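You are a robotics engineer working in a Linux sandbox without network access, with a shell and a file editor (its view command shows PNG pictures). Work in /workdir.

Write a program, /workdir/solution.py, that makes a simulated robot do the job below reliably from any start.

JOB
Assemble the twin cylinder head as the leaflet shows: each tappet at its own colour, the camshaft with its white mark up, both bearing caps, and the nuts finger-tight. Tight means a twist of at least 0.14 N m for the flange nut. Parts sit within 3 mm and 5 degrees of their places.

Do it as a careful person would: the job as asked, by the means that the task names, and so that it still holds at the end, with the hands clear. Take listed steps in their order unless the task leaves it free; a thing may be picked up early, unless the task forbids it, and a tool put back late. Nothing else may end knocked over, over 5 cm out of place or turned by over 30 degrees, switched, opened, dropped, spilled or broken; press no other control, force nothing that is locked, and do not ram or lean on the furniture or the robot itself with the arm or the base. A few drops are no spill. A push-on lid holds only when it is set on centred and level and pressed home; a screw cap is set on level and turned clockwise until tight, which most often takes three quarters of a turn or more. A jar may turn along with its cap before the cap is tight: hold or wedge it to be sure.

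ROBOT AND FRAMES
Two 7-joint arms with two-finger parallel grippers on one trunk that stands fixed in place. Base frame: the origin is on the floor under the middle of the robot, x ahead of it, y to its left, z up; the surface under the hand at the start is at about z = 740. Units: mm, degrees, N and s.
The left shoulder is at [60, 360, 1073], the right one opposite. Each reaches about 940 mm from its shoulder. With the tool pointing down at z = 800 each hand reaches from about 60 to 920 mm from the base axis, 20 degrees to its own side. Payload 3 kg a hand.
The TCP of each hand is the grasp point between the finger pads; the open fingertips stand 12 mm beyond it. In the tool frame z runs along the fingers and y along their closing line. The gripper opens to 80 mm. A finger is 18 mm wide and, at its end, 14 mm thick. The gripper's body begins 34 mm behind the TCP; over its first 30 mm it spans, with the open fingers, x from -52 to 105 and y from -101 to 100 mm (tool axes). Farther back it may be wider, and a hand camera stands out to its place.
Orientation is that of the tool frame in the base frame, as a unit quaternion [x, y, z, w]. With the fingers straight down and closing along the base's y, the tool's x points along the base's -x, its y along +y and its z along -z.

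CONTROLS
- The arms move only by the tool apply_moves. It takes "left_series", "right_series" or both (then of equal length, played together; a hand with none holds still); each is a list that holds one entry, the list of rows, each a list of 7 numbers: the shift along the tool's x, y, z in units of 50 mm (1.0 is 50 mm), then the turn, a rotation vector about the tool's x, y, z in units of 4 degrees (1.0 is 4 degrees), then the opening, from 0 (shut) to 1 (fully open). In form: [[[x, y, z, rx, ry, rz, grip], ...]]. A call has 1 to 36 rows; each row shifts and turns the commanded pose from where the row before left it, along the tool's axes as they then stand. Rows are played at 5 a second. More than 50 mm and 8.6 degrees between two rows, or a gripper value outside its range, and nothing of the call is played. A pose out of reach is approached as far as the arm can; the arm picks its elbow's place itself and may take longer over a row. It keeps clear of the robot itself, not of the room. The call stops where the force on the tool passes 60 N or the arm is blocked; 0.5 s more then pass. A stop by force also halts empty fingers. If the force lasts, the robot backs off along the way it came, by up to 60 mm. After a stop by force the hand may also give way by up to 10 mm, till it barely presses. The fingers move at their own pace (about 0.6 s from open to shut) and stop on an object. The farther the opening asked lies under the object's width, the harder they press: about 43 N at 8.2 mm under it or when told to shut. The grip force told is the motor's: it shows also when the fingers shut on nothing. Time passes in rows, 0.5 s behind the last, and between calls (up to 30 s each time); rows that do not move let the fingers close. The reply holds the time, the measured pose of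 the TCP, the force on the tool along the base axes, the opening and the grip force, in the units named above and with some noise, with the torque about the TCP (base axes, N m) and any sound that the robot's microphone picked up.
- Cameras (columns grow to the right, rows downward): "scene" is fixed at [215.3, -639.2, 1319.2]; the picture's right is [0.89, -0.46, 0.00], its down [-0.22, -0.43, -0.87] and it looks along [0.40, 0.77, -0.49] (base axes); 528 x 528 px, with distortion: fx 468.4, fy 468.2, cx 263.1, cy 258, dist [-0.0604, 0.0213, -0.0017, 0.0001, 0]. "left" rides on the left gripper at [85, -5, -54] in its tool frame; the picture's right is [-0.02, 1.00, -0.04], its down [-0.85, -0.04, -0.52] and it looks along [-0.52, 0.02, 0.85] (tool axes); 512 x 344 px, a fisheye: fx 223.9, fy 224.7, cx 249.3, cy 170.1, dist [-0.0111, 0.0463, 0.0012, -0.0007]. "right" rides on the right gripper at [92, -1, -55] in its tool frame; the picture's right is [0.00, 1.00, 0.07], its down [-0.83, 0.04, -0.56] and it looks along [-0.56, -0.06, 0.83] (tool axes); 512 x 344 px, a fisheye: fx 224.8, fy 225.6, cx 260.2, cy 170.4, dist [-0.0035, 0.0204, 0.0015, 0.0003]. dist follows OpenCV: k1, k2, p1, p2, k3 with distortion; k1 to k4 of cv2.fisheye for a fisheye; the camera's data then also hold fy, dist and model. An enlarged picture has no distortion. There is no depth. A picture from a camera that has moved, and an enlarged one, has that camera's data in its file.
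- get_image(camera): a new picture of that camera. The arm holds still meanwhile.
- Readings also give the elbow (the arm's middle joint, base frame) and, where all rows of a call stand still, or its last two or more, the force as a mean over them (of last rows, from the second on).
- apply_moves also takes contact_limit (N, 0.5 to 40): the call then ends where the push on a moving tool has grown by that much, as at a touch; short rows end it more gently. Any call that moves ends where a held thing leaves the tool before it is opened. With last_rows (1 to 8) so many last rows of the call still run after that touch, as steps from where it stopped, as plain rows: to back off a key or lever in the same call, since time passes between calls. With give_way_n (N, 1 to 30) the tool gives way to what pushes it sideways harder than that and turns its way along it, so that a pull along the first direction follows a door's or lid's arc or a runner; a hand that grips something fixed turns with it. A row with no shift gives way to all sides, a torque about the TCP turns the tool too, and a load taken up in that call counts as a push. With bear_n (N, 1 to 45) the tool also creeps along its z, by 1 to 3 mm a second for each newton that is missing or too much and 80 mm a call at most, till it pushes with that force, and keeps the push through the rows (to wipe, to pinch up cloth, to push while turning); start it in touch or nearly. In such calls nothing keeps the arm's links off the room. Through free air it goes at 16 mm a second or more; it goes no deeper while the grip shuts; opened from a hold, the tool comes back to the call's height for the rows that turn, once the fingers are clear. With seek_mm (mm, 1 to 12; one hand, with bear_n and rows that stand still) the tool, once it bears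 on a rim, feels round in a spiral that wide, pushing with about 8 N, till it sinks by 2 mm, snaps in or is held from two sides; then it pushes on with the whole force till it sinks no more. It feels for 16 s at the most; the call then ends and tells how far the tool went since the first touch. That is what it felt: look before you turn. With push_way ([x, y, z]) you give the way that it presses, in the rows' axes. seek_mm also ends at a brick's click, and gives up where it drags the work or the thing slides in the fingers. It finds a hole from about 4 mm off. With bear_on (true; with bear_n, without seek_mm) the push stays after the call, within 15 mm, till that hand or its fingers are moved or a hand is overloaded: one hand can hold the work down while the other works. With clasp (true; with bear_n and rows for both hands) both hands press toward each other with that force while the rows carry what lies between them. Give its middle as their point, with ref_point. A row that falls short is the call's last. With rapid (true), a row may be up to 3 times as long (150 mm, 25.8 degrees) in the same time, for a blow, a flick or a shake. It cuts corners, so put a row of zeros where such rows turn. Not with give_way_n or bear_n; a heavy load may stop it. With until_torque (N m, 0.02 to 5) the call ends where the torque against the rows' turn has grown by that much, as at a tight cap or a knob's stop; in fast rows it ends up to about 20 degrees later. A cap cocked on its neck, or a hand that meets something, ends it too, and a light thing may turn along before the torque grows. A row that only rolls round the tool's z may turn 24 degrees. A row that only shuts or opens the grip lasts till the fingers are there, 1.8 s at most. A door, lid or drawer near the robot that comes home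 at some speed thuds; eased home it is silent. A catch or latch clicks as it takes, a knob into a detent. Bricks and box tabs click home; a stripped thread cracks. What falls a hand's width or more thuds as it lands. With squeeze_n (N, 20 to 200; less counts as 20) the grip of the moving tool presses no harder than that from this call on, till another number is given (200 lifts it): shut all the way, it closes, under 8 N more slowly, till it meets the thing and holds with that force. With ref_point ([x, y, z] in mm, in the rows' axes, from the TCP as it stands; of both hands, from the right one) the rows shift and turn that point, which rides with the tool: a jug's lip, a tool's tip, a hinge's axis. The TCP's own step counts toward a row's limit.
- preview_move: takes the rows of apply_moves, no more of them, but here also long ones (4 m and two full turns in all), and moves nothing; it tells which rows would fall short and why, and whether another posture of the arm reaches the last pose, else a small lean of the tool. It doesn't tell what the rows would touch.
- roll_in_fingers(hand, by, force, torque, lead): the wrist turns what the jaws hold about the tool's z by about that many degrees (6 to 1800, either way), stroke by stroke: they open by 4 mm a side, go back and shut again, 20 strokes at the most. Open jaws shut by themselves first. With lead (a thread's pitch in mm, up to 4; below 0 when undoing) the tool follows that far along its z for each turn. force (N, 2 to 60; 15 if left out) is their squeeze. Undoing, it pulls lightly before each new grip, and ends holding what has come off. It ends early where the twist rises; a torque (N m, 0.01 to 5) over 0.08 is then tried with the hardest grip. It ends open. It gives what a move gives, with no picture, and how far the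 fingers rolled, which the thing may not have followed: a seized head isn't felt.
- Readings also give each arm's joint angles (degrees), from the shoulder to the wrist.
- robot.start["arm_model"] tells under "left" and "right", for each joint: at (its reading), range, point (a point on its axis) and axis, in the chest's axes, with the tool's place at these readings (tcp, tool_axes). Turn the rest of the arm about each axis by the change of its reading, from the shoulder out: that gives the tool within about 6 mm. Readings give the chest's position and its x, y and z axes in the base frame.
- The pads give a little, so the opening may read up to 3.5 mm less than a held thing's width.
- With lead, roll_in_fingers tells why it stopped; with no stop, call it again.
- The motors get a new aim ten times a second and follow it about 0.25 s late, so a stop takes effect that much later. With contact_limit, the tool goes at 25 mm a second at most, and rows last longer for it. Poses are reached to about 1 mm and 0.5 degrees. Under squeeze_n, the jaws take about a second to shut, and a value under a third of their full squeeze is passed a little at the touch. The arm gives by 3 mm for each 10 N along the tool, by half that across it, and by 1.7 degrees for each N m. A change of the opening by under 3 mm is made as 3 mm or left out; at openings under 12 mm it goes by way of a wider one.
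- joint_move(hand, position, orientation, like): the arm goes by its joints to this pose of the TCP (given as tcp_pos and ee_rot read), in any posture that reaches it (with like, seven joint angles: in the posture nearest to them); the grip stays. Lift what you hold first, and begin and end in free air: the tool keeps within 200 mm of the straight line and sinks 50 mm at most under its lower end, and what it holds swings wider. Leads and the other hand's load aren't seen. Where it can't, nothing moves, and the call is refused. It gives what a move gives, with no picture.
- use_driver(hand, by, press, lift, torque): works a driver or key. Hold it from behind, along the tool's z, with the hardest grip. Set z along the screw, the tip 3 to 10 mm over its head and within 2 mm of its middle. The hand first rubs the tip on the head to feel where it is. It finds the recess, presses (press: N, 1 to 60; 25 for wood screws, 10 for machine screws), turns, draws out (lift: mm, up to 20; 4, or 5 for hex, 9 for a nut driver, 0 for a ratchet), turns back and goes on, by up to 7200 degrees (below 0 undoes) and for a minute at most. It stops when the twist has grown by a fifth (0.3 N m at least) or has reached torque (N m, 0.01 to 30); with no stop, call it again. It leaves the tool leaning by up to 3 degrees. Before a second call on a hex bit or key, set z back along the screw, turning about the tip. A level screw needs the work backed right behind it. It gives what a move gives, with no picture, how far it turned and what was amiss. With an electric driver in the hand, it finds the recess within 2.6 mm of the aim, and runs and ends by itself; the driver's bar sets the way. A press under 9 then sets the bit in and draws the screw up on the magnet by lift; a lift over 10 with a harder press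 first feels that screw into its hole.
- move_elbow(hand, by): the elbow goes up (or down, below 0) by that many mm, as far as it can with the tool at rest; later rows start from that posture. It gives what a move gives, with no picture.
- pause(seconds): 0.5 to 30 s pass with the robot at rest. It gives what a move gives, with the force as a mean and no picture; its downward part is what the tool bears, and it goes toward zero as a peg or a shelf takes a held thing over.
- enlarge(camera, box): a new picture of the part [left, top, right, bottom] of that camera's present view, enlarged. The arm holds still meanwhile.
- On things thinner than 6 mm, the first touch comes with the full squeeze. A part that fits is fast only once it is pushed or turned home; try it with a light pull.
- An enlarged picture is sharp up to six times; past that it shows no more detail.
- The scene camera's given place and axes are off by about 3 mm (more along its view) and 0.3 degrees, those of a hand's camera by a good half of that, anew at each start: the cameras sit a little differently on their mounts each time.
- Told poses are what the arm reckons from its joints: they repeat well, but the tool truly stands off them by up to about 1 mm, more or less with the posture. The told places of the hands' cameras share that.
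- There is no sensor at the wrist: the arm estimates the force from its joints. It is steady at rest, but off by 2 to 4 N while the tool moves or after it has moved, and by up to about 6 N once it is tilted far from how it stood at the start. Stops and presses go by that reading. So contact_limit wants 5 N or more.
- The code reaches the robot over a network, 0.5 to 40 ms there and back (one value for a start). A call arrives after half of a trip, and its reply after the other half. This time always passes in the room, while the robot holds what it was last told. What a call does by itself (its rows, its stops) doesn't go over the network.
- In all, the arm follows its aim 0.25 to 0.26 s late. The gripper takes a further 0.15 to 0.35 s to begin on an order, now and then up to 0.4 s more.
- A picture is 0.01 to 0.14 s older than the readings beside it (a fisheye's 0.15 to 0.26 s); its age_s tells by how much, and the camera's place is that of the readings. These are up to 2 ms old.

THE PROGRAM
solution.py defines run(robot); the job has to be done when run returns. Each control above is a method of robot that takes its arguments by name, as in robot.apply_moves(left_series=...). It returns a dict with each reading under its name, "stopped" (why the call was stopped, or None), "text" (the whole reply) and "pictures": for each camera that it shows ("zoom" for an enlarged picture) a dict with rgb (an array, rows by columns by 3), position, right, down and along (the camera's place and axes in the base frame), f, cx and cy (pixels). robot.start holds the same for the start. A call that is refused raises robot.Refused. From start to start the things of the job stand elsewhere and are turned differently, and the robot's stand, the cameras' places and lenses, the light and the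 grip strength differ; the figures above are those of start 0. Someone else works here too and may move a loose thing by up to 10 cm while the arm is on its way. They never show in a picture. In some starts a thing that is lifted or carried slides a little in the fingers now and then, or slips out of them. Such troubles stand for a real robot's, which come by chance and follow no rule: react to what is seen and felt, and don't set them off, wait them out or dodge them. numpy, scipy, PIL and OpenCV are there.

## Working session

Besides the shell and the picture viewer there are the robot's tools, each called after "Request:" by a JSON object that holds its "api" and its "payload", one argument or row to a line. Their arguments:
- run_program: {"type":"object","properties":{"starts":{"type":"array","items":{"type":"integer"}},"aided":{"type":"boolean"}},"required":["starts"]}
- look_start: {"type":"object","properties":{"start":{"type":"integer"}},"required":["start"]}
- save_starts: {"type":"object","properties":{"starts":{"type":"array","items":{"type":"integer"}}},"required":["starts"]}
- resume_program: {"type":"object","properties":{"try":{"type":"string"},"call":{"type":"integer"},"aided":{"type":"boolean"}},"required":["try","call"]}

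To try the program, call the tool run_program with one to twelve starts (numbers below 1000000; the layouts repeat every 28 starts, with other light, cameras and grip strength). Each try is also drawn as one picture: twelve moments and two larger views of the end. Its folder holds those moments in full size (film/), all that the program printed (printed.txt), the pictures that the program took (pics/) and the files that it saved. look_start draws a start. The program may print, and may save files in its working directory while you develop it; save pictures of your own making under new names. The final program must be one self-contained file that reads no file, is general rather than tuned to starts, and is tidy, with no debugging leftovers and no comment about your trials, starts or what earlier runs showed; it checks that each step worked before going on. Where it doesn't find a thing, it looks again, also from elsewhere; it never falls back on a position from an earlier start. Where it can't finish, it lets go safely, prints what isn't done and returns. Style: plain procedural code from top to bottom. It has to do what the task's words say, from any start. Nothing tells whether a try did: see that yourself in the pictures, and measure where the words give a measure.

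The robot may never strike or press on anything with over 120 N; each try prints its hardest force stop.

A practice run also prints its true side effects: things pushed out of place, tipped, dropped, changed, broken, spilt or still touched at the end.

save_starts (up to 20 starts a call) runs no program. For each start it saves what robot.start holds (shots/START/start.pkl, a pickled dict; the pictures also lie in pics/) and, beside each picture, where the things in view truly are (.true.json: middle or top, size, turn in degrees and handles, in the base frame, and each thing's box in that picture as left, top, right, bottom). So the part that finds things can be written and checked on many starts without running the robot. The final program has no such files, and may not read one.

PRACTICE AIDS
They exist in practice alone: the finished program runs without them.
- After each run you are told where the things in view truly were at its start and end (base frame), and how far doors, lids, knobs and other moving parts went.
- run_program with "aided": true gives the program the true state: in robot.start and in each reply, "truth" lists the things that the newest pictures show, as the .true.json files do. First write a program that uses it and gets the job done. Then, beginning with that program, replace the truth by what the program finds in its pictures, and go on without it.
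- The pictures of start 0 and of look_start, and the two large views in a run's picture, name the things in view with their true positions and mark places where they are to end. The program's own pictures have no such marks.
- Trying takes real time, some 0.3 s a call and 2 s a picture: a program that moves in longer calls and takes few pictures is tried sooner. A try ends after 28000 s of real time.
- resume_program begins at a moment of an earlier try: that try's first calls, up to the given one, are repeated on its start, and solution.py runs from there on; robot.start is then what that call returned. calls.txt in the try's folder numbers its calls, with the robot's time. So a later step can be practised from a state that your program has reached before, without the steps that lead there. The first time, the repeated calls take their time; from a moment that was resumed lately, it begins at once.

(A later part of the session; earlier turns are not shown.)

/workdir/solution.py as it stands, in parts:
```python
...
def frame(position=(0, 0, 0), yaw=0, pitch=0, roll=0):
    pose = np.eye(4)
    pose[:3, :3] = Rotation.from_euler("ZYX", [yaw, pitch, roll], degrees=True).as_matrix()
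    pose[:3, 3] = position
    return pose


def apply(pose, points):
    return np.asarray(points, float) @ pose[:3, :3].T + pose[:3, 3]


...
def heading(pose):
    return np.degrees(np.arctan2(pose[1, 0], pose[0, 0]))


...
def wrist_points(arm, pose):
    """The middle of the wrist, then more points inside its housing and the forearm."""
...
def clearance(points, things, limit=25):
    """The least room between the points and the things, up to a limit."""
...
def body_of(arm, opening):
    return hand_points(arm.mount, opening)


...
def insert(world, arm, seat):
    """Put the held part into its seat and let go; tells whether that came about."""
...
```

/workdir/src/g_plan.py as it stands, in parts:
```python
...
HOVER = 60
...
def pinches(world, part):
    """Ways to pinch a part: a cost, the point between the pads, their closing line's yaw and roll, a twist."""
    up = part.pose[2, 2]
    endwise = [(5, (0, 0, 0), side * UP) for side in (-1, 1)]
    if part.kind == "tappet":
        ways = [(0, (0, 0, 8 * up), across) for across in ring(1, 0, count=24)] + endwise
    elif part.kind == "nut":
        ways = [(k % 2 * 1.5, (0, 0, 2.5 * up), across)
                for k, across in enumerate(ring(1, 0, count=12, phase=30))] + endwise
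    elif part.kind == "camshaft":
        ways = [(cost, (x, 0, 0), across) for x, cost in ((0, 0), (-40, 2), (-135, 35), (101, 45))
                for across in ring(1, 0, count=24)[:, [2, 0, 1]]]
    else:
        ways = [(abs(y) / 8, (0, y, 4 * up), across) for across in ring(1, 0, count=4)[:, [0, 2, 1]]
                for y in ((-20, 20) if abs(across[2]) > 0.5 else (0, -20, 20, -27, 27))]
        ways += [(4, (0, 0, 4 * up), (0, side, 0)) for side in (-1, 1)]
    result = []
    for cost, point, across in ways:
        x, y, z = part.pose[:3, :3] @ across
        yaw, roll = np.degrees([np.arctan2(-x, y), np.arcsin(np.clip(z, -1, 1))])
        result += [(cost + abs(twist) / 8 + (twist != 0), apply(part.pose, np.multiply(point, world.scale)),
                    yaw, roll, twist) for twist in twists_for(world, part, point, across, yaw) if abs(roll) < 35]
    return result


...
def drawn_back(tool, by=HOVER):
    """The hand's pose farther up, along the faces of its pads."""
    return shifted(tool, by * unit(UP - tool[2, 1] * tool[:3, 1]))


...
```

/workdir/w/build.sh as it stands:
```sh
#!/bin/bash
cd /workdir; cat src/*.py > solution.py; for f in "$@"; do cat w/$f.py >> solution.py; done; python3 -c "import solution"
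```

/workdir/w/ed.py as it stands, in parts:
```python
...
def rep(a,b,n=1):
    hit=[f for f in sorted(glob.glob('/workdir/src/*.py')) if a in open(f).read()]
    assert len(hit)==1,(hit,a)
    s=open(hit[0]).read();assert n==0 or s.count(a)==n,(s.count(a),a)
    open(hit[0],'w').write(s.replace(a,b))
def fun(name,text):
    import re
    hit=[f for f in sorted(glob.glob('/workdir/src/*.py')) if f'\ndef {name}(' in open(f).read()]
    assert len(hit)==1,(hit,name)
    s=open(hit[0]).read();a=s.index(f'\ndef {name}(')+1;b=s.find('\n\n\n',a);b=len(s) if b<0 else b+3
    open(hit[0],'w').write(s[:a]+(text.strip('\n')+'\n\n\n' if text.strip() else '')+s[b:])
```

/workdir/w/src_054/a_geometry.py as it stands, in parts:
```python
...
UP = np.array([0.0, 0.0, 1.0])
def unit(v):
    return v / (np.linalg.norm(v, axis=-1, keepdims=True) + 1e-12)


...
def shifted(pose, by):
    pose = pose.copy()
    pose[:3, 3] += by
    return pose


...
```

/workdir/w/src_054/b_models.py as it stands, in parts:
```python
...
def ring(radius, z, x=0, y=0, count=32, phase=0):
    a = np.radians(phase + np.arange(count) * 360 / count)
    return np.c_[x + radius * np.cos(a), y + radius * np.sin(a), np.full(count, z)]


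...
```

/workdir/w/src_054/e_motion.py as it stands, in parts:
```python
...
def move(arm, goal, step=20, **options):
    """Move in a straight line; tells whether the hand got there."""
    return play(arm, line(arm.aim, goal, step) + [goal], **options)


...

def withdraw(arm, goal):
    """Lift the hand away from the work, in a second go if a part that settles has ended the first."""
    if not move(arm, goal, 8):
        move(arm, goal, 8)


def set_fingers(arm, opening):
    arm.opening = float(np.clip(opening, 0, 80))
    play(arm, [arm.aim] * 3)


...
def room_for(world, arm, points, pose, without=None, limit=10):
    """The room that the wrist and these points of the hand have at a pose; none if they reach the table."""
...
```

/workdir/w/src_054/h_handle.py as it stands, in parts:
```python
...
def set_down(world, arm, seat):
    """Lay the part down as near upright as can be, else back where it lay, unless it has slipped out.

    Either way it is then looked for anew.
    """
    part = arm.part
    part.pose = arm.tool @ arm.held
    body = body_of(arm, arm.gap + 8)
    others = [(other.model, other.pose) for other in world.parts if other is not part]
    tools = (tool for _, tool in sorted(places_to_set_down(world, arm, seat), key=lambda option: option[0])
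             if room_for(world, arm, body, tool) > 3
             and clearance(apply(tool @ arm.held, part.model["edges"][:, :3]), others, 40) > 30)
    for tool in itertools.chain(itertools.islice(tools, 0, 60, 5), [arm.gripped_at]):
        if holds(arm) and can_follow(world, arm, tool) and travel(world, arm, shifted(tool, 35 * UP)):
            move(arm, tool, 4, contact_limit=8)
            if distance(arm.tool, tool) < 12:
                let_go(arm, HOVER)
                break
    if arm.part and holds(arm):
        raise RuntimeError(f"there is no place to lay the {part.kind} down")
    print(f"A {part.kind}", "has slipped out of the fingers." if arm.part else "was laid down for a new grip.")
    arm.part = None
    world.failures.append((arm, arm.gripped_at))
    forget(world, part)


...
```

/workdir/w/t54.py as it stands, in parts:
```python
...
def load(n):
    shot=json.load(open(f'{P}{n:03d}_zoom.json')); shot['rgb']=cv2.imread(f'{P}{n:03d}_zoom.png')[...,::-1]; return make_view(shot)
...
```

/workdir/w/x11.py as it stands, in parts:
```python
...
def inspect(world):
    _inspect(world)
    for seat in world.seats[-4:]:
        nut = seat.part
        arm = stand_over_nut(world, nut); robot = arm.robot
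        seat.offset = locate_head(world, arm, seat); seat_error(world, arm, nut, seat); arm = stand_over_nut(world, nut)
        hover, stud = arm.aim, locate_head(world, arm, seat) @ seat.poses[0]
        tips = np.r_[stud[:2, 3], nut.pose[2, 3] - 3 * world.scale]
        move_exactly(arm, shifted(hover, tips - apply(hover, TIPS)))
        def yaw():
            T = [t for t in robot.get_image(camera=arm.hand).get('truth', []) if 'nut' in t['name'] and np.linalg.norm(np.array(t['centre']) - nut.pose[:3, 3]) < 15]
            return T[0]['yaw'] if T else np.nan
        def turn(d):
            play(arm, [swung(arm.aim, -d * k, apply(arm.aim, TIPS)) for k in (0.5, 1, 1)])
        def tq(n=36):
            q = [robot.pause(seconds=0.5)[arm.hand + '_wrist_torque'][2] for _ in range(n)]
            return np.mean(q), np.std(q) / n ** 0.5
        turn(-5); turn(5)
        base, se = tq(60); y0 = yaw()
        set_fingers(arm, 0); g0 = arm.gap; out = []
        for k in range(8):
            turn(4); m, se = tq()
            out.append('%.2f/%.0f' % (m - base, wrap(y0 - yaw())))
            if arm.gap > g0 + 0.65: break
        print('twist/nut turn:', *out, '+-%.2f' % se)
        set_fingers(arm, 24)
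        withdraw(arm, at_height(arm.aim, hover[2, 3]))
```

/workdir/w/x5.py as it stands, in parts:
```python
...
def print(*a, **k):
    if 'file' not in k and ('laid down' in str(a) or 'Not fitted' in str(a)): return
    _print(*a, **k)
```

```bash
cd /workdir && cat w/debug.py; python3 -c "
import pickle,glob
s=pickle.load(open(sorted(glob.glob('shots/*/start.pkl'))[0],'rb'))
print(s['arm_model']['left']['range']); print(s['arm_model']['right']['range'])"
```

```text
# ================================================================ development wrappers
import time as _time, pickle as _pickle, os as _os, traceback as _tb
from PIL import Image as _Image
np.set_printoptions(precision=2, suppress=True, linewidth=200)
_D = dict(n=0, calls=0, t=0, truth=[], world=None, depth=0, pics=0, t0=_time.time(), reply={}, events=[])
def _log(*a):
    with open('debug.txt', 'a') as f: print('%4d %5.0f' % (_D['calls'], _D['t']), '  ' * _D['depth'], *a, file=f)
def _fmt(x):
    if isinstance(x, np.ndarray) and x.shape == (4, 4):
        return 'P(%s y%.1f t%.1f)' % (x[:3, 3].round(1), np.degrees(np.arctan2(-x[0,1],x[1,1])), angle_between(x[:3, 2], UP))
    if isinstance(x, np.ndarray): return str(x.round(2)) if x.size < 8 else 'arr'
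    if isinstance(x, SimpleNamespace):
        if hasattr(x, 'arms'): _D['world'] = x; return ''
        if hasattr(x, 'hand'): return x.hand
        if hasattr(x, 'poses'): return 'seat' + (str(x.poses[0][:3, 3].round(1)) if _D['depth'] == 0 else '')
        if hasattr(x, 'checked'): return '%s %s w%.1f c%.1f' % (x.arm.hand, _fmt(x.tool), x.opening, x.cost)
        return '{' + ' '.join(_fmt(v) for k, v in vars(x).items() if k not in ('model','views')) + '}'
    if isinstance(x, dict): return ''
    if isinstance(x, (list, tuple)): return '(' + ','.join(_fmt(v) for v in x[:4]) + ')'
    if isinstance(x, (float, np.floating)): return '%.2f' % x
    return str(x)
def _trace(name, pre=True):
    if name not in globals(): return
    f = globals()[name]
    def g(*a, **k):
        s = name + ' ' + ' '.join(_fmt(v) for v in a) + ''.join(' %s=%s' % (n, _fmt(v)) for n, v in k.items()); t = _time.process_time()
        if pre: _log(s)
        _D['depth'] += 1
        try: r = f(*a, **k)
        finally: _D['depth'] -= 1
        if name == 'locate_head': _log('  head off', apply(r, a[2].poses[0][:3, 3]) - a[2].poses[0][:3, 3], Rotation.from_matrix(r[:3, :3]).as_rotvec(degrees=True), [round(b[2], 2) for b in _last[-1]['best'].values()]); return r
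        _log(('<' + name) if pre else s, '->', _fmt(r), '[%.1fs]' % (_time.process_time() - t) if _time.process_time() - t > 1 else '')
        if name in _EVENT and (r is None or r is False): _D['events'].append('%s@%d' % (name, _D['calls']))
        return r
    globals()[name] = g
_EVENT = ('pick', 'sits_well', 'tighten', 'travel', 'line_up', 'lower_in', 'look_again', 'measure_held')
for _n in ('inspect align_camshaft measure_head survey go_and_see install pick insert set_down tighten line_up lower_in sits_well search_head press_home drag_clear').split(): _trace(_n)
for _n in ('find_head find_leaflet identify fit_camshaft find_long_thing travel look_again measure_held locate_head forget seat_error plan_grip').split(): _trace(_n, False)
_fit = fit; _picture = picture; _last = []
def picture(*a, **k):
    _flush()
    v = _picture(*a, **k); v['id'] = _D['calls']; v['best'] = {}; _last.append(v)
    if _D.get('keep'): _pickle.dump({k: x for k, x in v.items() if k in ('f','fy','cx','cy','pose','tool','fisheye')} | dict(truth=_D['truth'], gap=a[1].gap), open('v%04d.pkl' % v['id'], 'wb'))
    return v
def fit(model, pose, views, *a, **k):
    r = _fit(model, pose, views, *a, **k)
    for v in views:
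        key = len(model['edges'])
        if 'best' in v and r[1] >= v['best'].get(key, (0, 0, 0.2))[2]: v['best'][key] = (model, r[0], r[1], v['pose'], list(v['screens']))
    return r
_note = note
def note(arm, reply, resync=False):
    aim = arm.aim; r = _note(arm, reply, resync)
    if not r and not reply['stopped'] and not resync: _log('  ! short', arm.hand, (arm.tool - aim)[:3, 3], round(turn_between(arm.tool, aim), 1), reply[arm.hand + '_joint angles'], reply['text'].split('chest axes')[-1].split('\n')[1:])
    return r
_sf = set_fingers
def set_fingers(arm, o):
    _sf(arm, o)
    if o == 0: _log('  shut', arm.gap, _D['reply'][arm.hand + '_finger_force'])
_refit = refit
def refit(part, pose, views, slack, axes=np.eye(3)):
    r = _refit(part, pose, views, slack, axes); b = views[0].get('best', {}).get(len(part.model['edges']), (0, 0, 0))[2]
    _log('  refit', part.kind, '%.2f' % b, None if r is None else ((r - pose)[:3, 3] @ axes, Rotation.from_matrix(r[:3, :3] @ pose[:3, :3].T).as_rotvec(degrees=True) @ axes).__repr__().replace('array', '').replace(' ', ''))
    return r
def _flush(keep=3):
    while len(_last) > keep:
        v = _last.pop(0); im = np.ascontiguousarray(v['rgb']).copy()
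        for j, (m, T, s, P, sc) in enumerate(v['best'].values()):
            w = dict(v, pose=P, screens=sc); c = [(0, 255, 0), (255, 0, 255), (0, 255, 255)][j % 3]
            for u in project(w, visible_edges(m, T, w)[0]): cv2.circle(im, (int(u[0] * 8), int(u[1] * 8)), 7, c, -1, cv2.LINE_AA, 3)
            cv2.putText(im, '%.2f' % s, (70 + 60 * j, 18), 0, .6, c, 2)
        cv2.putText(im, '%d' % v['id'], (2, 18), 0, .6, (255, 255, 0), 2)
        _Image.fromarray(im).save('o%04d.jpg' % v['id'], quality=80)
class _Robot:
    def __init__(self, r): self._r = r
    def __getattr__(self, n):
        x = getattr(self._r, n)
        if n in ('start', 'Refused'): return x
        def g(**k):
            if n == 'apply_moves' and '_hook' in globals(): _hook(self._r, k)
            r = x(**k); _D['calls'] += 1; _D['t'] = r.get('time_s', _D['t']); _D['truth'] = r.get('truth', _D['truth'])
            h = k.get('hand') or ('left' if 'left_series' in k else 'right')
            if h + '_joint angles' in r:
                _D['reply'] = r
                with open('joints.txt', 'a') as f: print([_D['calls'], n, h, r[h + '_joint angles'], r[h + '_elbow'], r[h + '_tcp_pos'], r[h + '_ee_rot']], file=f)
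            if n == 'preview_move':
                if any('fall short' in q for q in r): _log('  preview:', r['text'][:230].replace('\n', ' '))
            elif n not in ('enlarge', 'get_image') and (r['stopped'] or n != 'apply_moves' or (len(k) > 1 and k.get('contact_limit') != 9)):
                _log('  *', n, {a: b for a, b in k.items() if 'series' not in a}, r[h + '_tcp_pos'], 'F', r[h + '_contact_force'], 'gap', r[h + '_finger_gap'], r['text'].split('chest axes')[-1].split('\n')[1:])
            elif 'heard' in r['text']: _log('  * heard', r['text'].split('heard')[1][:60])
            return r
        return g
_assemble = assemble
def assemble(world):
    try: _assemble(world)
    except Exception: _log(_tb.format_exc()); raise
_run = run
def run(robot):
    try: _run(_Robot(robot))
    except Exception as e: print(''.join(_tb.format_exception(e)[-2:])[-300:]); _log(_tb.format_exc())
    finally:
        _flush(0); w = _D['world']
        if w is not None and hasattr(w, 'head'):
            if _D['truth']:
                T = [t for c in ('scene', 'left', 'right') for t in robot.get_image(camera=c).get('truth', [])]
                T = {(t['name'], tuple(t['centre'])): t for t in _D['truth'] + T if t['name'] != 'leaflet'}; E = {}
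                for t in T.values():
                    kind = t['name'].split()[-1]; c = np.array(t['centre'])
                    P = [apply(s.poses[0], (-14 * w.scale * (kind == 'camshaft'), 0, 0)) for s in w.seats if s.kind == kind and (s.colour or '') in t['name']]
                    if P: E.setdefault(kind, []).append((min(np.linalg.norm(p - c) for p in P), t['tilt']))
                print('TRUE', *['%s%d %.1f/%d' % (k[:3], len(e), *np.max(e, 0)) for k, e in E.items()])
            _log('head', _fmt(w.head), w.scale, [_fmt(p) for _, p in w.fixtures[1:]])
            for p in w.parts: _log(_fmt(p), (apply(inverse(w.head), p.pose[:3, 3]) / w.scale).round(1))
            _Image.fromarray((w.bare[::-1, ::-1] * 255).astype(np.uint8)).save('bare.png')
            for a in w.arms: a.robot = None; a.lens = {k: v for k, v in a.lens.items() if k != 'log'}
            w.bare_head = [{k: x for k, x in v.items() if k not in ('log', 'best')} for v in w.bare_head]
            _pickle.dump(w, open('world.pkl', 'wb'))
        print('real %.0f cpu %.0f' % (_time.time() - _D['t0'], _time.process_time()), *_D['events'])
[[-164.0, 164.0], [-99.0, 99.0], [-164.0, 164.0], [6.0, 174.0], [-164.0, 164.0], [-33.0, 179.0], [-209.0, 119.0]]
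[[-164.0, 164.0], [-99.0, 99.0], [-164.0, 164.0], [6.0, 174.0], [-164.0, 164.0], [-33.0, 179.0], [-209.0, 119.0]]
```

```bash
cd /workdir && cat > w/t1.py <<'E'
import sys,pickle,ast
sys.path.insert(0,'.')
from solution import *
for run,calls in (('058_start396',(386,388,389,390,466,468,469,470,407,408,446,447)),('058_start412',(497,499,500,501))):
    w=pickle.load(open(f'runs/{run}/world.pkl','rb'))
    J={l[0]:l for l in map(ast.literal_eval,open(f'runs/{run}/joints.txt'))}
    print(run,w.head[:3,3],heading(w.head))
    for c in calls:
        if c not in J: continue
        l=J[c]; arm=[a for a in w.arms if a.hand==l[2]][0]
        T=frame(l[5]); T[:3,:3]=Rotation.from_quat(l[6]).as_matrix()
        P=apply(T,body_of(arm,27))
        print(c,l[2],l[5],[round(float(clearance(P,[t],60)),1) for t in w.fixtures]+[round(float(clearance(P,[(p.model,p.pose)],60)),1) for p in w.parts if p.kind=='camshaft'], 'wrist',[round(float(clearance(wrist_points(arm,T),[t],120)-62),1) for t in w.fixtures])
E
python3 w/t1.py
```

```text
058_start396 [516.16 -47.21 735.67] -94.63287570738179
386 right [339.7, 159.9, 760.9] [5.2, 60.0, 25.3, 50.0] wrist [32.8, 58.0, 58.0]
388 right [353.2, 151.9, 760.5] [-2.0, 60.0, 25.2, 37.6] wrist [19.8, 58.0, 58.0]
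389 right [362.9, 144.6, 809.6] [1.2, 60.0, 45.2, 12.4] wrist [58.0, 58.0, 58.0]
390 right [364.1, 143.9, 811.7] [0.8, 60.0, 45.4, 10.6] wrist [58.0, 58.0, 58.0]
466 left [340.4, 160.6, 764.8] [7.5, 60.0, 10.9, 60.0] wrist [58.0, 58.0, 58.0]
468 left [357.6, 150.3, 764.2] [-3.6, 60.0, 12.0, 50.8] wrist [58.0, 58.0, 58.0]
469 left [367.3, 144.8, 810.0] [-1.6, 60.0, 33.1, 30.0] wrist [58.0, 58.0, 58.0]
470 left [368.8, 142.8, 811.3] [-2.4, 60.0, 33.4, 27.7] wrist [58.0, 58.0, 58.0]
407 right [353.0, 152.3, 760.6] [-1.8, 60.0, 25.0, 38.2] wrist [20.9, 58.0, 58.0]
408 right [363.3, 144.9, 810.0] [1.4, 60.0, 45.8, 12.3] wrist [58.0, 58.0, 58.0]
446 right [353.5, 151.9, 761.0] [-1.5, 60.0, 25.4, 38.4] wrist [21.0, 58.0, 58.0]
447 right [363.9, 144.8, 810.7] [1.1, 60.0, 45.8, 11.5] wrist [58.0, 58.0, 58.0]
058_start412 [724.34 203.91 734.27] -85.01824411766799
497 right [700.3, -79.6, 768.6] [10.4, 60.0, 39.6, 60.0] wrist [58.0, 58.0, 58.0]
499 right [699.4, -60.0, 768.3] [-1.3, 60.0, 37.6, 59.5] wrist [58.0, 58.0, 58.0]
500 right [701.7, -48.4, 811.7] [-1.4, 60.0, 43.8, 45.0] wrist [58.0, 58.0, 58.0]
501 right [698.6, -46.3, 813.7] [0.6, 60.0, 40.5, 48.5] wrist [58.0, 58.0, 58.0]
```

```bash
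cd /workdir && cat w/ed.py && cp -r src w/src_058 && python3 - <<'E'
import sys; sys.path.insert(0,'w')
from ed import *
rep('''        ways = [(abs(y) / 8, (0, y, 4 * up), across) for across in ring(1, 0, count=4)[:, [0, 2, 1]]
                for y in ((-20, 20) if abs(across[2]) > 0.5 else (0, -20, 20, -27, 27))]
''','''        # A cap that has to be tipped upright is held high, so that its edge can touch the table.
        lift, places = (4 * up * UP, (0, -20, 20, -27, 27)) if up > 0.6 else (8.5 * part.pose[2, :3], (-20, 20))
        ways = [(abs(y) / 8, (0, y, 0) + lift * (1 - abs(across)), across)
                for across in ring(1, 0, count=4)[:, [0, 2, 1]] for y in places]
''')
fun('let_go','''def way_off(arm, tool, rise):
    """The poses by which the hand leaves its part there; a cap that stands on an edge is tipped over first."""
    up = (tool @ arm.held)[:3, 2]
    if arm.part.kind != "cap" or up[2] > 0.7:
        return [drawn_back(tool, rise)]
    nudges = [shifted(tool, 2.5 * UP - by * unit(up * (1, 1, 0))) for by in (10, 24)]
    return nudges + [shifted(nudges[-1], rise * UP)]


def let_go(arm, rise=35):
    """Open the fingers a little and take them off the part."""
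    *nudges, clear = way_off(arm, arm.aim, rise)
    arm.part.pose = arm.tool @ arm.held
    arm.part = None
    set_fingers(arm, arm.gap + 8)
    for pose in nudges:
        move(arm, pose, 3, contact_limit=15)
    withdraw(arm, clear)
''')
rep('''             if room_for(world, arm, body, tool) > 3
''','''             if all(room_for(world, arm, body, pose) > 3 for pose in [tool] + way_off(arm, tool, HOVER))
''')
fun('withdraw','''def withdraw(arm, goal):
    """Lift the hand away from the work, in a second go if a part that settles has ended the first."""
    if not move(arm, goal, 8, contact_limit=20):
        move(arm, goal, 8, contact_limit=20)
''')
E
diff -r w/src_058 src; w/build.sh debug quick x12
```

```text
import glob
def rep(a,b,n=1):
    hit=[f for f in sorted(glob.glob('/workdir/src/*.py')) if a in open(f).read()]
    assert len(hit)==1,(hit,a)
    s=open(hit[0]).read();assert n==0 or s.count(a)==n,(s.count(a),a)
    open(hit[0],'w').write(s.replace(a,b))
def fun(name,text):
    import re
    hit=[f for f in sorted(glob.glob('/workdir/src/*.py')) if f'\ndef {name}(' in open(f).read()]
    assert len(hit)==1,(hit,name)
    s=open(hit[0]).read();a=s.index(f'\ndef {name}(')+1;b=s.find('\n\n\n',a);b=len(s) if b<0 else b+3
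    open(hit[0],'w').write(s[:a]+(text.strip('\n')+'\n\n\n' if text.strip() else '')+s[b:])
diff -r w/src_058/e_motion.py src/e_motion.py
93,94c93,94
<     if not move(arm, goal, 8):
<         move(arm, goal, 8)
---
>     if not move(arm, goal, 8, contact_limit=20):
>         move(arm, goal, 8, contact_limit=20)
diff -r w/src_058/g_plan.py src/g_plan.py
52,53c52,55
<         ways = [(abs(y) / 8, (0, y, 4 * up), across) for across in ring(1, 0, count=4)[:, [0, 2, 1]]
<                 for y in ((-20, 20) if abs(across[2]) > 0.5 else (0, -20, 20, -27, 27))]
---
>         # A cap that has to be tipped upright is held high, so that its edge can touch the table.
>         lift, places = (4 * up * UP, (0, -20, 20, -27, 27)) if up > 0.6 else (8.5 * part.pose[2, :3], (-20, 20))
>         ways = [(abs(y) / 8, (0, y, 0) + lift * (1 - abs(across)), across)
>                 for across in ring(1, 0, count=4)[:, [0, 2, 1]] for y in places]
diff -r w/src_058/h_handle.py src/h_handle.py
54a55,63
> def way_off(arm, tool, rise):
>     """The poses by which the hand leaves its part there; a cap that stands on an edge is tipped over first."""
>     up = (tool @ arm.held)[:3, 2]
>     if arm.part.kind != "cap" or up[2] > 0.7:
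>         return [drawn_back(tool, rise)]
>     nudges = [shifted(tool, 2.5 * UP - by * unit(up * (1, 1, 0))) for by in (10, 24)]
>     return nudges + [shifted(nudges[-1], rise * UP)]
> 
> 
56,58c65,68
<     """Open the fingers a little and lift them off; a cap that stands on an edge is nudged over first."""
<     part, arm.part = arm.part, None
<     part.pose = arm.tool @ arm.held
---
>     """Open the fingers a little and take them off the part."""
>     *nudges, clear = way_off(arm, arm.aim, rise)
>     arm.part.pose = arm.tool @ arm.held
>     arm.part = None
60,62c70,72
<     if part.kind == "cap" and part.pose[2, 2] < 0.7:
<         move(arm, shifted(arm.aim, -20 * unit(part.pose[:3, 2] * (1, 1, 0))), 3, contact_limit=8)
<     withdraw(arm, drawn_back(arm.aim, rise))
---
>     for pose in nudges:
>         move(arm, pose, 3, contact_limit=15)
>     withdraw(arm, clear)
140c150
<              if room_for(world, arm, body, tool) > 3
---
>              if all(room_for(world, arm, body, pose) > 3 for pose in [tool] + way_off(arm, tool, HOVER))
```

Request:
{"api": "run_program", "payload": {
  "starts": [392,396,397,399,412,418,420,424],
  "aided": true
}}

```text
start 392: the program ran to its end; ended at 1767 s after 770 calls; force stops 0; side effects: none; picture: runs/059_start392/film.png
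truly, at the start (base frame, mm): red tappet middle [542.0, 429.0, 754.0], turned 46.0 degrees; yellow tappet middle [489.0, 508.0, 754.0], turned -53.0 degrees; green tappet middle [624.0, 403.0, 754.0], turned 122.0 degrees; blue tappet middle [566.0, 330.0, 754.0], turned -146.0 degrees; camshaft middle [493.0, 134.0, 775.0], turned -95.0 degrees; bearing cap middle [655.0, -123.0, 750.0], turned -148.0 degrees; bearing cap middle [662.0, -261.0, 750.0], turned 98.0 degrees; flange nut middle [445.0, -126.0, 748.0], turned -157.0 degrees; flange nut middle [449.0, -187.0, 748.0], turned 12.0 degrees; flange nut middle [512.0, -41.0, 748.0], turned 15.0 degrees; flange nut middle [547.0, -198.0, 748.0], turned 101.0 degrees
truly, at the end (base frame, mm): 
A camshaft has slipped out of the fingers.
A camshaft was laid down for a new grip.
dropped []
dropped []
A cap was laid down for a new grip.
A cap was laid down for a new grip.
A cap was laid down for a new grip.
A cap was laid down for a new grip.
A cap was laid down for a new grip.
A cap was laid down for a new grip.
A cap was laid down for a new grip.
A cap was laid down for a new grip.
A cap has slipped out of the fingers.
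A cap was laid down for a new grip.
A cap was laid down for a new grip.
A cap was laid down for a new grip.
A cap has slipped out of the fingers.
A cap was laid down for a new grip.
A cap was laid down for a new grip.
A cap was laid down for a new grip.
A cap was laid down for a new grip.
A cap was laid down for a new grip.
A cap was laid down for a new grip.
A cap was laid down for a new grip.
A cap was laid down for a new grip.
A cap was laid down for a new grip.
A cap was laid down for a new grip.
A cap has slipped out of the fingers.
A cap was laid down for a new grip.
A cap has slipped out of the fingers.
A cap was laid down for a new grip.
A cap was laid down for a new grip.
A cap was laid down for a new grip.
Stopped: a cap does not go into its place
Not fitted: red tappet, yellow tappet, green tappet, blue tappet, cap, nut, nut, nut, nut
real 1854 cpu 473 travel@70 measure_held@70 line_up@70 line_up@104 line_up@208 line_up@227 line_up@246 line_up@265 line_up@284 line_up@303 line_up@322 line_up@341 line_up@360 travel@362 line_up@374 line_up@393 sits_well@427 line_up@435 line_up@456 travel@458 line_up@473 line_up@495 line_up@514 line_up@533 line_up@554 line_up@575 line_up@595 line_up@614 line_up@635 line_up@654 line_up@673 travel@675 line_up@689 line_up@710 travel@712 line_up@724 line_up@743 line_up@762

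start 396: the program ran to its end; ended at 1341 s after 704 calls; force stops 0; side effects: none; picture: runs/059_start396/film.png
truly, at the start (base frame, mm): red tappet middle [446.0, 315.0, 748.0], turned -48.0 degrees; yellow tappet middle [399.0, 47.0, 748.0], turned 115.0 degrees; green tappet middle [511.0, 170.0, 748.0], turned -72.0 degrees; blue tappet middle [440.0, 173.0, 748.0], turned 15.0 degrees; camshaft middle [338.0, -19.0, 769.0], turned -95.0 degrees; bearing cap middle [648.0, -156.0, 744.0], turned -168.0 degrees; bearing cap middle [578.0, -307.0, 744.0], turned 167.0 degrees; flange nut middle [413.0, -253.0, 742.0], turned 57.0 degrees; flange nut middle [430.0, -299.0, 742.0], turned 140.0 degrees; flange nut middle [331.0, -304.0, 742.0], turned 34.0 degrees; flange nut middle [482.0, -327.0, 742.0], turned 178.0 degrees; leaflet middle [808.0, -228.0, 869.0], turned -102.0 degrees; cam lube tub middle [848.0, -540.0, 786.0], turned -80.0 degrees
truly, at the end (base frame, mm): red tappet middle [446.0, 315.0, 748.0], turned -48.0 degrees; yellow tappet middle [399.0, 47.0, 748.0], turned 115.0 degrees; green tappet middle [511.0, 170.0, 748.0], turned -72.0 degrees; blue tappet middle [440.0, 173.0, 748.0], turned 15.0 degrees; camshaft middle [518.0, -34.0, 856.0], turned -95.0 degrees; bearing cap middle [524.0, 48.0, 865.0], turned -95.0 degrees; bearing cap middle [352.0, -401.0, 744.0], turned 91.0 degrees; flange nut middle [413.0, -253.0, 742.0], turned 57.0 degrees; flange nut middle [430.0, -299.0, 742.0], turned 140.0 degrees; flange nut middle [331.0, -304.0, 742.0], turned 34.0 degrees; flange nut middle [482.0, -327.0, 742.0], turned 178.0 degrees
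dropped [0, 180]
dropped []
A cap was laid down for a new grip.
A cap has slipped out of the fingers.
A cap was laid down for a new grip.
A cap was laid down for a new grip.
A cap was laid down for a new grip.
A cap was laid down for a new grip.
A cap was laid down for a new grip.
A cap was laid down for a new grip.
A cap was laid down for a new grip.
A cap was laid down for a new grip.
A cap was laid down for a new grip.
A cap was laid down for a new grip.
A cap was laid down for a new grip.
A cap was laid down for a new grip.
A cap was laid down for a new grip.
A cap was laid down for a new grip.
A cap was laid down for a new grip.
A cap was laid down for a new grip.
A cap was laid down for a new grip.
A cap was laid down for a new grip.
A cap was laid down for a new grip.
A cap was laid down for a new grip.
A cap was laid down for a new grip.
A cap was laid down for a new grip.
A cap has slipped out of the fingers.
A cap was laid down for a new grip.
A cap was laid down for a new grip.
A cap was laid down for a new grip.
A cap was laid down for a new grip.
A cap was laid down for a new grip.
Stopped: a cap does not go into its place
Not fitted: red tappet, yellow tappet, green tappet, blue tappet, cap, nut, nut, nut, nut
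TRUE tap4 320.5/0 cam1 1.5/0 cap2 324.3/180 nut4 260.7/0
real 1411 cpu 300 line_up@151 line_up@170 travel@172 line_up@184 line_up@203 line_up@222 line_up@241 line_up@260 line_up@279 line_up@298 line_up@317 line_up@336 line_up@355 line_up@374 line_up@393 line_up@412 line_up@432 line_up@451 line_up@470 line_up@489 line_up@508 line_up@527 line_up@546 line_up@565 line_up@584 line_up@603 travel@605 line_up@617 line_up@636 line_up@655 line_up@674 line_up@693

start 397: the program ran to its end; ended at 1418 s after 696 calls; force stops 0; side effects: none; picture: runs/059_start397/film.png
truly, at the start (base frame, mm): red tappet middle [500.0, 197.0, 745.0], turned -166.0 degrees; yellow tappet middle [624.0, 120.0, 745.0], turned -79.0 degrees; green tappet middle [570.0, 198.0, 745.0], turned 159.0 degrees; blue tappet middle [379.0, 214.0, 745.0], turned 101.0 degrees; camshaft middle [399.0, -58.0, 767.0], turned -97.0 degrees; bearing cap middle [574.0, -330.0, 741.0], turned 150.0 degrees; bearing cap middle [495.0, -452.0, 741.0], turned -35.0 degrees; flange nut middle [433.0, -193.0, 739.0], turned 155.0 degrees; flange nut middle [309.0, -325.0, 739.0], turned 114.0 degrees; flange nut middle [330.0, -246.0, 739.0], turned -23.0 degrees; flange nut middle [379.0, -264.0, 739.0], turned 177.0 degrees; leaflet middle [848.0, -157.0, 874.0], turned -83.0 degrees
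truly, at the end (base frame, mm): red tappet middle [500.0, 197.0, 745.0], turned -166.0 degrees; yellow tappet middle [624.0, 120.0, 745.0], turned -79.0 degrees; green tappet middle [570.0, 198.0, 745.0], turned 159.0 degrees; blue tappet middle [379.0, 214.0, 745.0], turned 101.0 degrees; camshaft middle [578.0, -79.0, 857.0], turned -97.0 degrees; bearing cap middle [588.0, 6.0, 867.0], turned 83.0 degrees; bearing cap middle [478.0, -357.0, 741.0], turned 58.0 degrees; flange nut middle [433.0, -193.0, 739.0], turned 155.0 degrees; flange nut middle [309.0, -325.0, 739.0], turned 114.0 degrees; flange nut middle [330.0, -246.0, 739.0], turned -23.0 degrees; flange nut middle [379.0, -264.0, 739.0], turned 177.0 degrees
dropped [0, 90]
dropped [0, 90]
A cap was laid down for a new grip.
A cap does not show where it was seen before.
A cap was laid down for a new grip.
A cap was laid down for a new grip.
A cap was laid down for a new grip.
A cap was laid down for a new grip.
A cap was laid down for a new grip.
A cap was laid down for a new grip.
A cap was laid down for a new grip.
A cap was laid down for a new grip.
A cap was laid down for a new grip.
A cap was laid down for a new grip.
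A cap was laid down for a new grip.
A cap was laid down for a new grip.
A cap was laid down for a new grip.
A cap was laid down for a new grip.
A cap was laid down for a new grip.
A cap was laid down for a new grip.
A cap was laid down for a new grip.
A cap was laid down for a new grip.
A cap was laid down for a new grip.
A cap was laid down for a new grip.
A cap was laid down for a new grip.
A cap was laid down for a new grip.
A cap was laid down for a new grip.
A cap was laid down for a new grip.
A cap was laid down for a new grip.
Stopped: a cap does not go into its place
Not fitted: red tappet, yellow tappet, green tappet, blue tappet, cap, nut, nut, nut, nut
TRUE tap4 423.6/0 cam1 1.8/0 cap2 222.1/180 nut4 298.2/0
real 1507 cpu 320 line_up@145 measure_held@164 measure_held@164 pick@166 look_again@169 pick@169 line_up@182 line_up@201 line_up@220 line_up@239 line_up@262 line_up@281 line_up@301 line_up@320 line_up@339 line_up@362 line_up@381 line_up@400 line_up@419 line_up@438 line_up@457 line_up@478 line_up@499 sits_well@533 line_up@541 line_up@560 line_up@579 line_up@598 measure_held@617 measure_held@618 pick@620 line_up@628 line_up@647 line_up@666 line_up@685

start 399: the program ran to its end; ended at 335 s after 188 calls; force stops 0; side effects: none; picture: runs/059_start399/film.png
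truly, at the start (base frame, mm): red tappet middle [747.0, 303.0, 744.0], turned -12.0 degrees; yellow tappet middle [664.0, 363.0, 744.0], turned -150.0 degrees; green tappet middle [587.0, 248.0, 744.0], turned 165.0 degrees; blue tappet middle [520.0, 221.0, 744.0], turned -64.0 degrees; camshaft middle [544.0, 23.0, 766.0], turned -95.0 degrees; bearing cap middle [782.0, -264.0, 740.0], turned 121.0 degrees; bearing cap middle [528.0, -358.0, 740.0], turned 116.0 degrees; flange nut middle [498.0, -235.0, 738.0], turned 77.0 degrees; flange nut middle [609.0, -405.0, 738.0], turned 87.0 degrees; flange nut middle [671.0, -278.0, 738.0], turned 99.0 degrees; flange nut middle [622.0, -340.0, 738.0], turned 107.0 degrees
truly, at the end (base frame, mm): red tappet middle [747.0, 303.0, 744.0], turned -12.0 degrees; yellow tappet middle [664.0, 363.0, 744.0], turned -150.0 degrees; green tappet middle [587.0, 248.0, 744.0], turned 165.0 degrees; blue tappet middle [520.0, 221.0, 744.0], turned -64.0 degrees; camshaft middle [723.0, 6.0, 858.0], turned -95.0 degrees; bearing cap middle [712.0, -112.0, 868.0], turned 85.0 degrees; bearing cap middle [732.0, 93.0, 868.0], turned -95.0 degrees; flange nut middle [498.0, -235.0, 738.0], turned 77.0 degrees; flange nut middle [609.0, -405.0, 738.0], turned 87.0 degrees; flange nut middle [671.0, -278.0, 738.0], turned 99.0 degrees; flange nut middle [622.0, -340.0, 738.0], turned 107.0 degrees
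dropped [0, 0]
A cap has slipped out of the fingers.
dropped [0, 0]
Not fitted: red tappet, yellow tappet, green tappet, blue tappet, nut, nut, nut, nut
TRUE tap4 365.4/0 cam1 1.0/1 cap2 1.4/0 nut4 338.4/0
real 465 cpu 80 travel@111 measure_held@111 line_up@111

start 412: the program ran to its end; ended at 1517 s after 714 calls; force stops 0; side effects: none; picture: runs/059_start412/film.png
truly, at the start (base frame, mm): red tappet middle [484.0, 466.0, 749.0], turned 44.0 degrees; yellow tappet middle [599.0, 623.0, 749.0], turned 161.0 degrees; green tappet middle [591.0, 486.0, 749.0], turned 67.0 degrees; blue tappet middle [476.0, 397.0, 749.0], turned -35.0 degrees; camshaft middle [544.0, 202.0, 770.0], turned -85.0 degrees; bearing cap middle [682.0, -61.0, 744.0], turned -59.0 degrees; bearing cap middle [881.0, -159.0, 744.0], turned 11.0 degrees; flange nut middle [583.0, -74.0, 742.0], turned 97.0 degrees; flange nut middle [519.0, -152.0, 742.0], turned 134.0 degrees; flange nut middle [568.0, 38.0, 742.0], turned -103.0 degrees; flange nut middle [552.0, -49.0, 742.0], turned -176.0 degrees
truly, at the end (base frame, mm): red tappet middle [484.0, 466.0, 749.0], turned 44.0 degrees; yellow tappet middle [599.0, 623.0, 749.0], turned 161.0 degrees; green tappet middle [591.0, 486.0, 749.0], turned 67.0 degrees; blue tappet middle [476.0, 397.0, 749.0], turned -35.0 degrees; camshaft middle [723.0, 218.0, 861.0], turned -85.0 degrees; bearing cap middle [711.0, -98.0, 745.0], turned -4.0 degrees; bearing cap middle [881.0, -159.0, 744.0], turned 11.0 degrees; flange nut middle [583.0, -74.0, 742.0], turned 97.0 degrees; flange nut middle [519.0, -152.0, 742.0], turned 134.0 degrees; flange nut middle [568.0, 38.0, 742.0], turned -103.0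 degrees; flange nut middle [552.0, -49.0, 742.0], turned -176.0 degrees
dropped [90, 0]
A cap was laid down for a new grip.
A cap was laid down for a new grip.
A cap was laid down for a new grip.
A cap was laid down for a new grip.
A cap was laid down for a new grip.
A cap was laid down for a new grip.
A cap was laid down for a new grip.
A cap was laid down for a new grip.
A cap was laid down for a new grip.
A cap was laid down for a new grip.
A cap was laid down for a new grip.
A cap was laid down for a new grip.
A cap was laid down for a new grip.
A cap was laid down for a new grip.
A cap was laid down for a new grip.
A cap was laid down for a new grip.
A cap was laid down for a new grip.
A cap was laid down for a new grip.
A cap was laid down for a new grip.
A cap was laid down for a new grip.
A cap was laid down for a new grip.
A cap was laid down for a new grip.
A cap was laid down for a new grip.
A cap was laid down for a new grip.
A cap was laid down for a new grip.
A cap was laid down for a new grip.
A cap was laid down for a new grip.
A cap was laid down for a new grip.
A cap was laid down for a new grip.
A cap was laid down for a new grip.
Stopped: a cap does not go into its place
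Not fitted: red tappet, yellow tappet, green tappet, blue tappet, cap, cap, nut, nut, nut, nut
TRUE tap4 424.4/0 cam1 1.6/1 cap2 325.9/90 nut4 344.2/0
real 1583 cpu 311 line_up@108 line_up@128 line_up@147 line_up@166 line_up@185 line_up@205 line_up@227 line_up@248 line_up@268 line_up@287 line_up@307 line_up@334 line_up@357 line_up@376 line_up@396 line_up@416 line_up@437 line_up@458 line_up@478 line_up@500 line_up@520 line_up@539 line_up@559 line_up@579 line_up@598 line_up@619 line_up@639 line_up@661 line_up@681 line_up@703

start 418: the program ran to its end; ended at 393 s after 213 calls; force stops 0; side effects: none; picture: runs/059_start418/film.png
truly, at the start (base frame, mm): red tappet middle [588.0, 270.0, 756.0], turned -3.0 degrees; yellow tappet middle [713.0, 272.0, 756.0], turned 24.0 degrees; green tappet middle [548.0, 143.0, 756.0], turned -101.0 degrees; blue tappet middle [733.0, 141.0, 756.0], turned 176.0 degrees; camshaft middle [538.0, -51.0, 765.0], turned -68.0 degrees; bearing cap middle [709.0, -277.0, 751.0], turned 64.0 degrees; bearing cap middle [560.0, -330.0, 751.0], turned -139.0 degrees; flange nut middle [590.0, -260.0, 749.0], turned -51.0 degrees; flange nut middle [501.0, -491.0, 749.0], turned 152.0 degrees; flange nut middle [495.0, -274.0, 749.0], turned 132.0 degrees; flange nut middle [588.0, -395.0, 749.0], turned 171.0 degrees
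truly, at the end (base frame, mm): red tappet middle [588.0, 270.0, 756.0], turned -3.0 degrees; yellow tappet middle [713.0, 272.0, 756.0], turned 24.0 degrees; green tappet middle [548.0, 143.0, 756.0], turned -101.0 degrees; blue tappet middle [733.0, 141.0, 756.0], turned 176.0 degrees; camshaft middle [937.0, 343.0, 763.0], turned -92.0 degrees; bearing cap middle [709.0, -277.0, 751.0], turned 64.0 degrees; bearing cap middle [560.0, -330.0, 751.0], turned -139.0 degrees; flange nut middle [590.0, -260.0, 749.0], turned -51.0 degrees; flange nut middle [501.0, -491.0, 749.0], turned 152.0 degrees; flange nut middle [495.0, -274.0, 749.0], turned 132.0 degrees; flange nut middle [588.0, -395.0, 749.0], turned 171.0 degrees
A camshaft was laid down for a new grip.
A camshaft has slipped out of the fingers.
Stopped: a camshaft does not go into its place
Not fitted: red tappet, yellow tappet, green tappet, blue tappet, camshaft, cap, cap, nut, nut, nut, nut
TRUE tap4 323.3/0 cam1 466.1/177 cap2 242.4/0 nut4 392.6/0
real 654 cpu 221 line_up@71 travel@96 measure_held@96 line_up@96 pick@100 pick@104 pick@108 pick@112 pick@116 pick@120 pick@124 pick@128 pick@132 pick@136 pick@140 pick@144 pick@148 pick@152 pick@156 pick@160 pick@164 pick@168 pick@172 pick@176 pick@180 pick@184 pick@188 pick@192 pick@196 pick@200 pick@204 pick@208

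start 420: the program ran to its end; ended at 747 s after 366 calls; force stops 0; side effects: none; picture: runs/059_start420/film.png
truly, at the start (base frame, mm): red tappet middle [542.0, 429.0, 754.0], turned 46.0 degrees; yellow tappet middle [489.0, 509.0, 754.0], turned -53.0 degrees; green tappet middle [624.0, 403.0, 754.0], turned 122.0 degrees; blue tappet middle [566.0, 330.0, 754.0], turned -146.0 degrees; camshaft middle [493.0, 134.0, 775.0], turned -95.0 degrees; bearing cap middle [656.0, -123.0, 750.0], turned -148.0 degrees; bearing cap middle [662.0, -261.0, 750.0], turned 98.0 degrees; flange nut middle [445.0, -126.0, 748.0], turned -157.0 degrees; flange nut middle [449.0, -187.0, 748.0], turned 12.0 degrees; flange nut middle [512.0, -41.0, 748.0], turned 15.0 degrees; flange nut middle [547.0, -198.0, 748.0], turned 101.0 degrees
truly, at the end (base frame, mm): red tappet middle [542.0, 429.0, 754.0], turned 46.0 degrees; yellow tappet middle [489.0, 509.0, 754.0], turned -53.0 degrees; green tappet middle [624.0, 403.0, 754.0], turned 122.0 degrees; blue tappet middle [566.0, 330.0, 754.0], turned -146.0 degrees; camshaft middle [672.0, 119.0, 864.0], turned -95.0 degrees; bearing cap middle [679.0, 203.0, 874.0], turned -95.0 degrees; bearing cap middle [662.0, 5.0, 874.0], turned -95.0 degrees; flange nut middle [445.0, -126.0, 748.0], turned -157.0 degrees; flange nut middle [449.0, -187.0, 748.0], turned 12.0 degrees; flange nut middle [512.0, -41.0, 748.0], turned 15.0 degrees; flange nut middle [547.0, -198.0, 748.0], turned 101.0 degrees
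dropped [0, 0]
dropped [0, 90]
A cap does not show where it was seen before.
A cap was laid down for a new grip.
A cap was laid down for a new grip.
A cap was laid down for a new grip.
A cap was laid down for a new grip.
A cap was laid down for a new grip.
A cap was laid down for a new grip.
A cap was laid down for a new grip.
A cap was laid down for a new grip.
A cap was laid down for a new grip.
Not fitted: red tappet, yellow tappet, green tappet, blue tappet, nut, nut, nut, nut
TRUE tap4 432.9/0 cam1 1.5/0 cap2 1.7/0 nut4 302.1/0
real 895 cpu 161 look_again@152 pick@152 line_up@164 line_up@183 line_up@202 line_up@221 line_up@240 line_up@259 line_up@278 line_up@297 line_up@316

start 424: the program ran to its end; ended at 1441 s after 693 calls; force stops 0; side effects: none; picture: runs/059_start424/film.png
truly, at the start (base frame, mm): red tappet middle [446.0, 315.0, 748.0], turned -48.0 degrees; yellow tappet middle [399.0, 47.0, 748.0], turned 115.0 degrees; green tappet middle [511.0, 170.0, 748.0], turned -72.0 degrees; blue tappet middle [440.0, 173.0, 748.0], turned 15.0 degrees; camshaft middle [338.0, -19.0, 769.0], turned -95.0 degrees; bearing cap middle [648.0, -156.0, 744.0], turned -168.0 degrees; bearing cap middle [578.0, -307.0, 744.0], turned 167.0 degrees; flange nut middle [413.0, -253.0, 742.0], turned 57.0 degrees; flange nut middle [430.0, -299.0, 742.0], turned 140.0 degrees; flange nut middle [331.0, -304.0, 742.0], turned 34.0 degrees; flange nut middle [482.0, -327.0, 742.0], turned 178.0 degrees; leaflet middle [808.0, -228.0, 869.0], turned -102.0 degrees
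truly, at the end (base frame, mm): red tappet middle [446.0, 315.0, 748.0], turned -48.0 degrees; yellow tappet middle [399.0, 47.0, 748.0], turned 115.0 degrees; green tappet middle [511.0, 170.0, 748.0], turned -72.0 degrees; blue tappet middle [440.0, 173.0, 748.0], turned 15.0 degrees; camshaft middle [518.0, -35.0, 856.0], turned -95.0 degrees; bearing cap middle [525.0, 48.0, 865.0], turned -95.0 degrees; bearing cap middle [387.0, 267.0, 745.0], turned -125.0 degrees; flange nut middle [413.0, -253.0, 742.0], turned 57.0 degrees; flange nut middle [430.0, -299.0, 742.0], turned 140.0 degrees; flange nut middle [331.0, -304.0, 742.0], turned 34.0 degrees; flange nut middle [482.0, -327.0, 742.0], turned 178.0 degrees
dropped [0, 90]
dropped [0, 90]
A cap was laid down for a new grip.
A cap was laid down for a new grip.
A cap does not show where it was seen before.
A cap was laid down for a new grip.
A cap was laid down for a new grip.
A cap was laid down for a new grip.
A cap was laid down for a new grip.
A cap was laid down for a new grip.
A cap was laid down for a new grip.
A cap was laid down for a new grip.
A cap was laid down for a new grip.
A cap was laid down for a new grip.
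A cap was laid down for a new grip.
A cap was laid down for a new grip.
A cap was laid down for a new grip.
A cap was laid down for a new grip.
A cap was laid down for a new grip.
A cap was laid down for a new grip.
A cap was laid down for a new grip.
A cap was laid down for a new grip.
A cap was laid down for a new grip.
A cap was laid down for a new grip.
A cap was laid down for a new grip.
A cap was laid down for a new grip.
A cap was laid down for a new grip.
A cap was laid down for a new grip.
A cap was laid down for a new grip.
Stopped: a cap does not go into its place
Not fitted: red tappet, yellow tappet, green tappet, blue tappet, cap, nut, nut, nut, nut
TRUE tap4 322.0/0 cam1 2.4/0 cap2 284.0/90 nut4 258.2/0
real 1530 cpu 319 line_up@153 line_up@172 measure_held@190 measure_held@190 pick@192 look_again@195 pick@195 line_up@207 line_up@228 line_up@249 line_up@269 line_up@290 line_up@309 travel@328 pick@330 travel@332 pick@332 line_up@344 line_up@363 line_up@382 line_up@401 line_up@420 line_up@439 line_up@458 line_up@477 line_up@496 line_up@517 line_up@539 line_up@558 line_up@581 line_up@602 line_up@623 line_up@644 line_up@663 line_up@682
```

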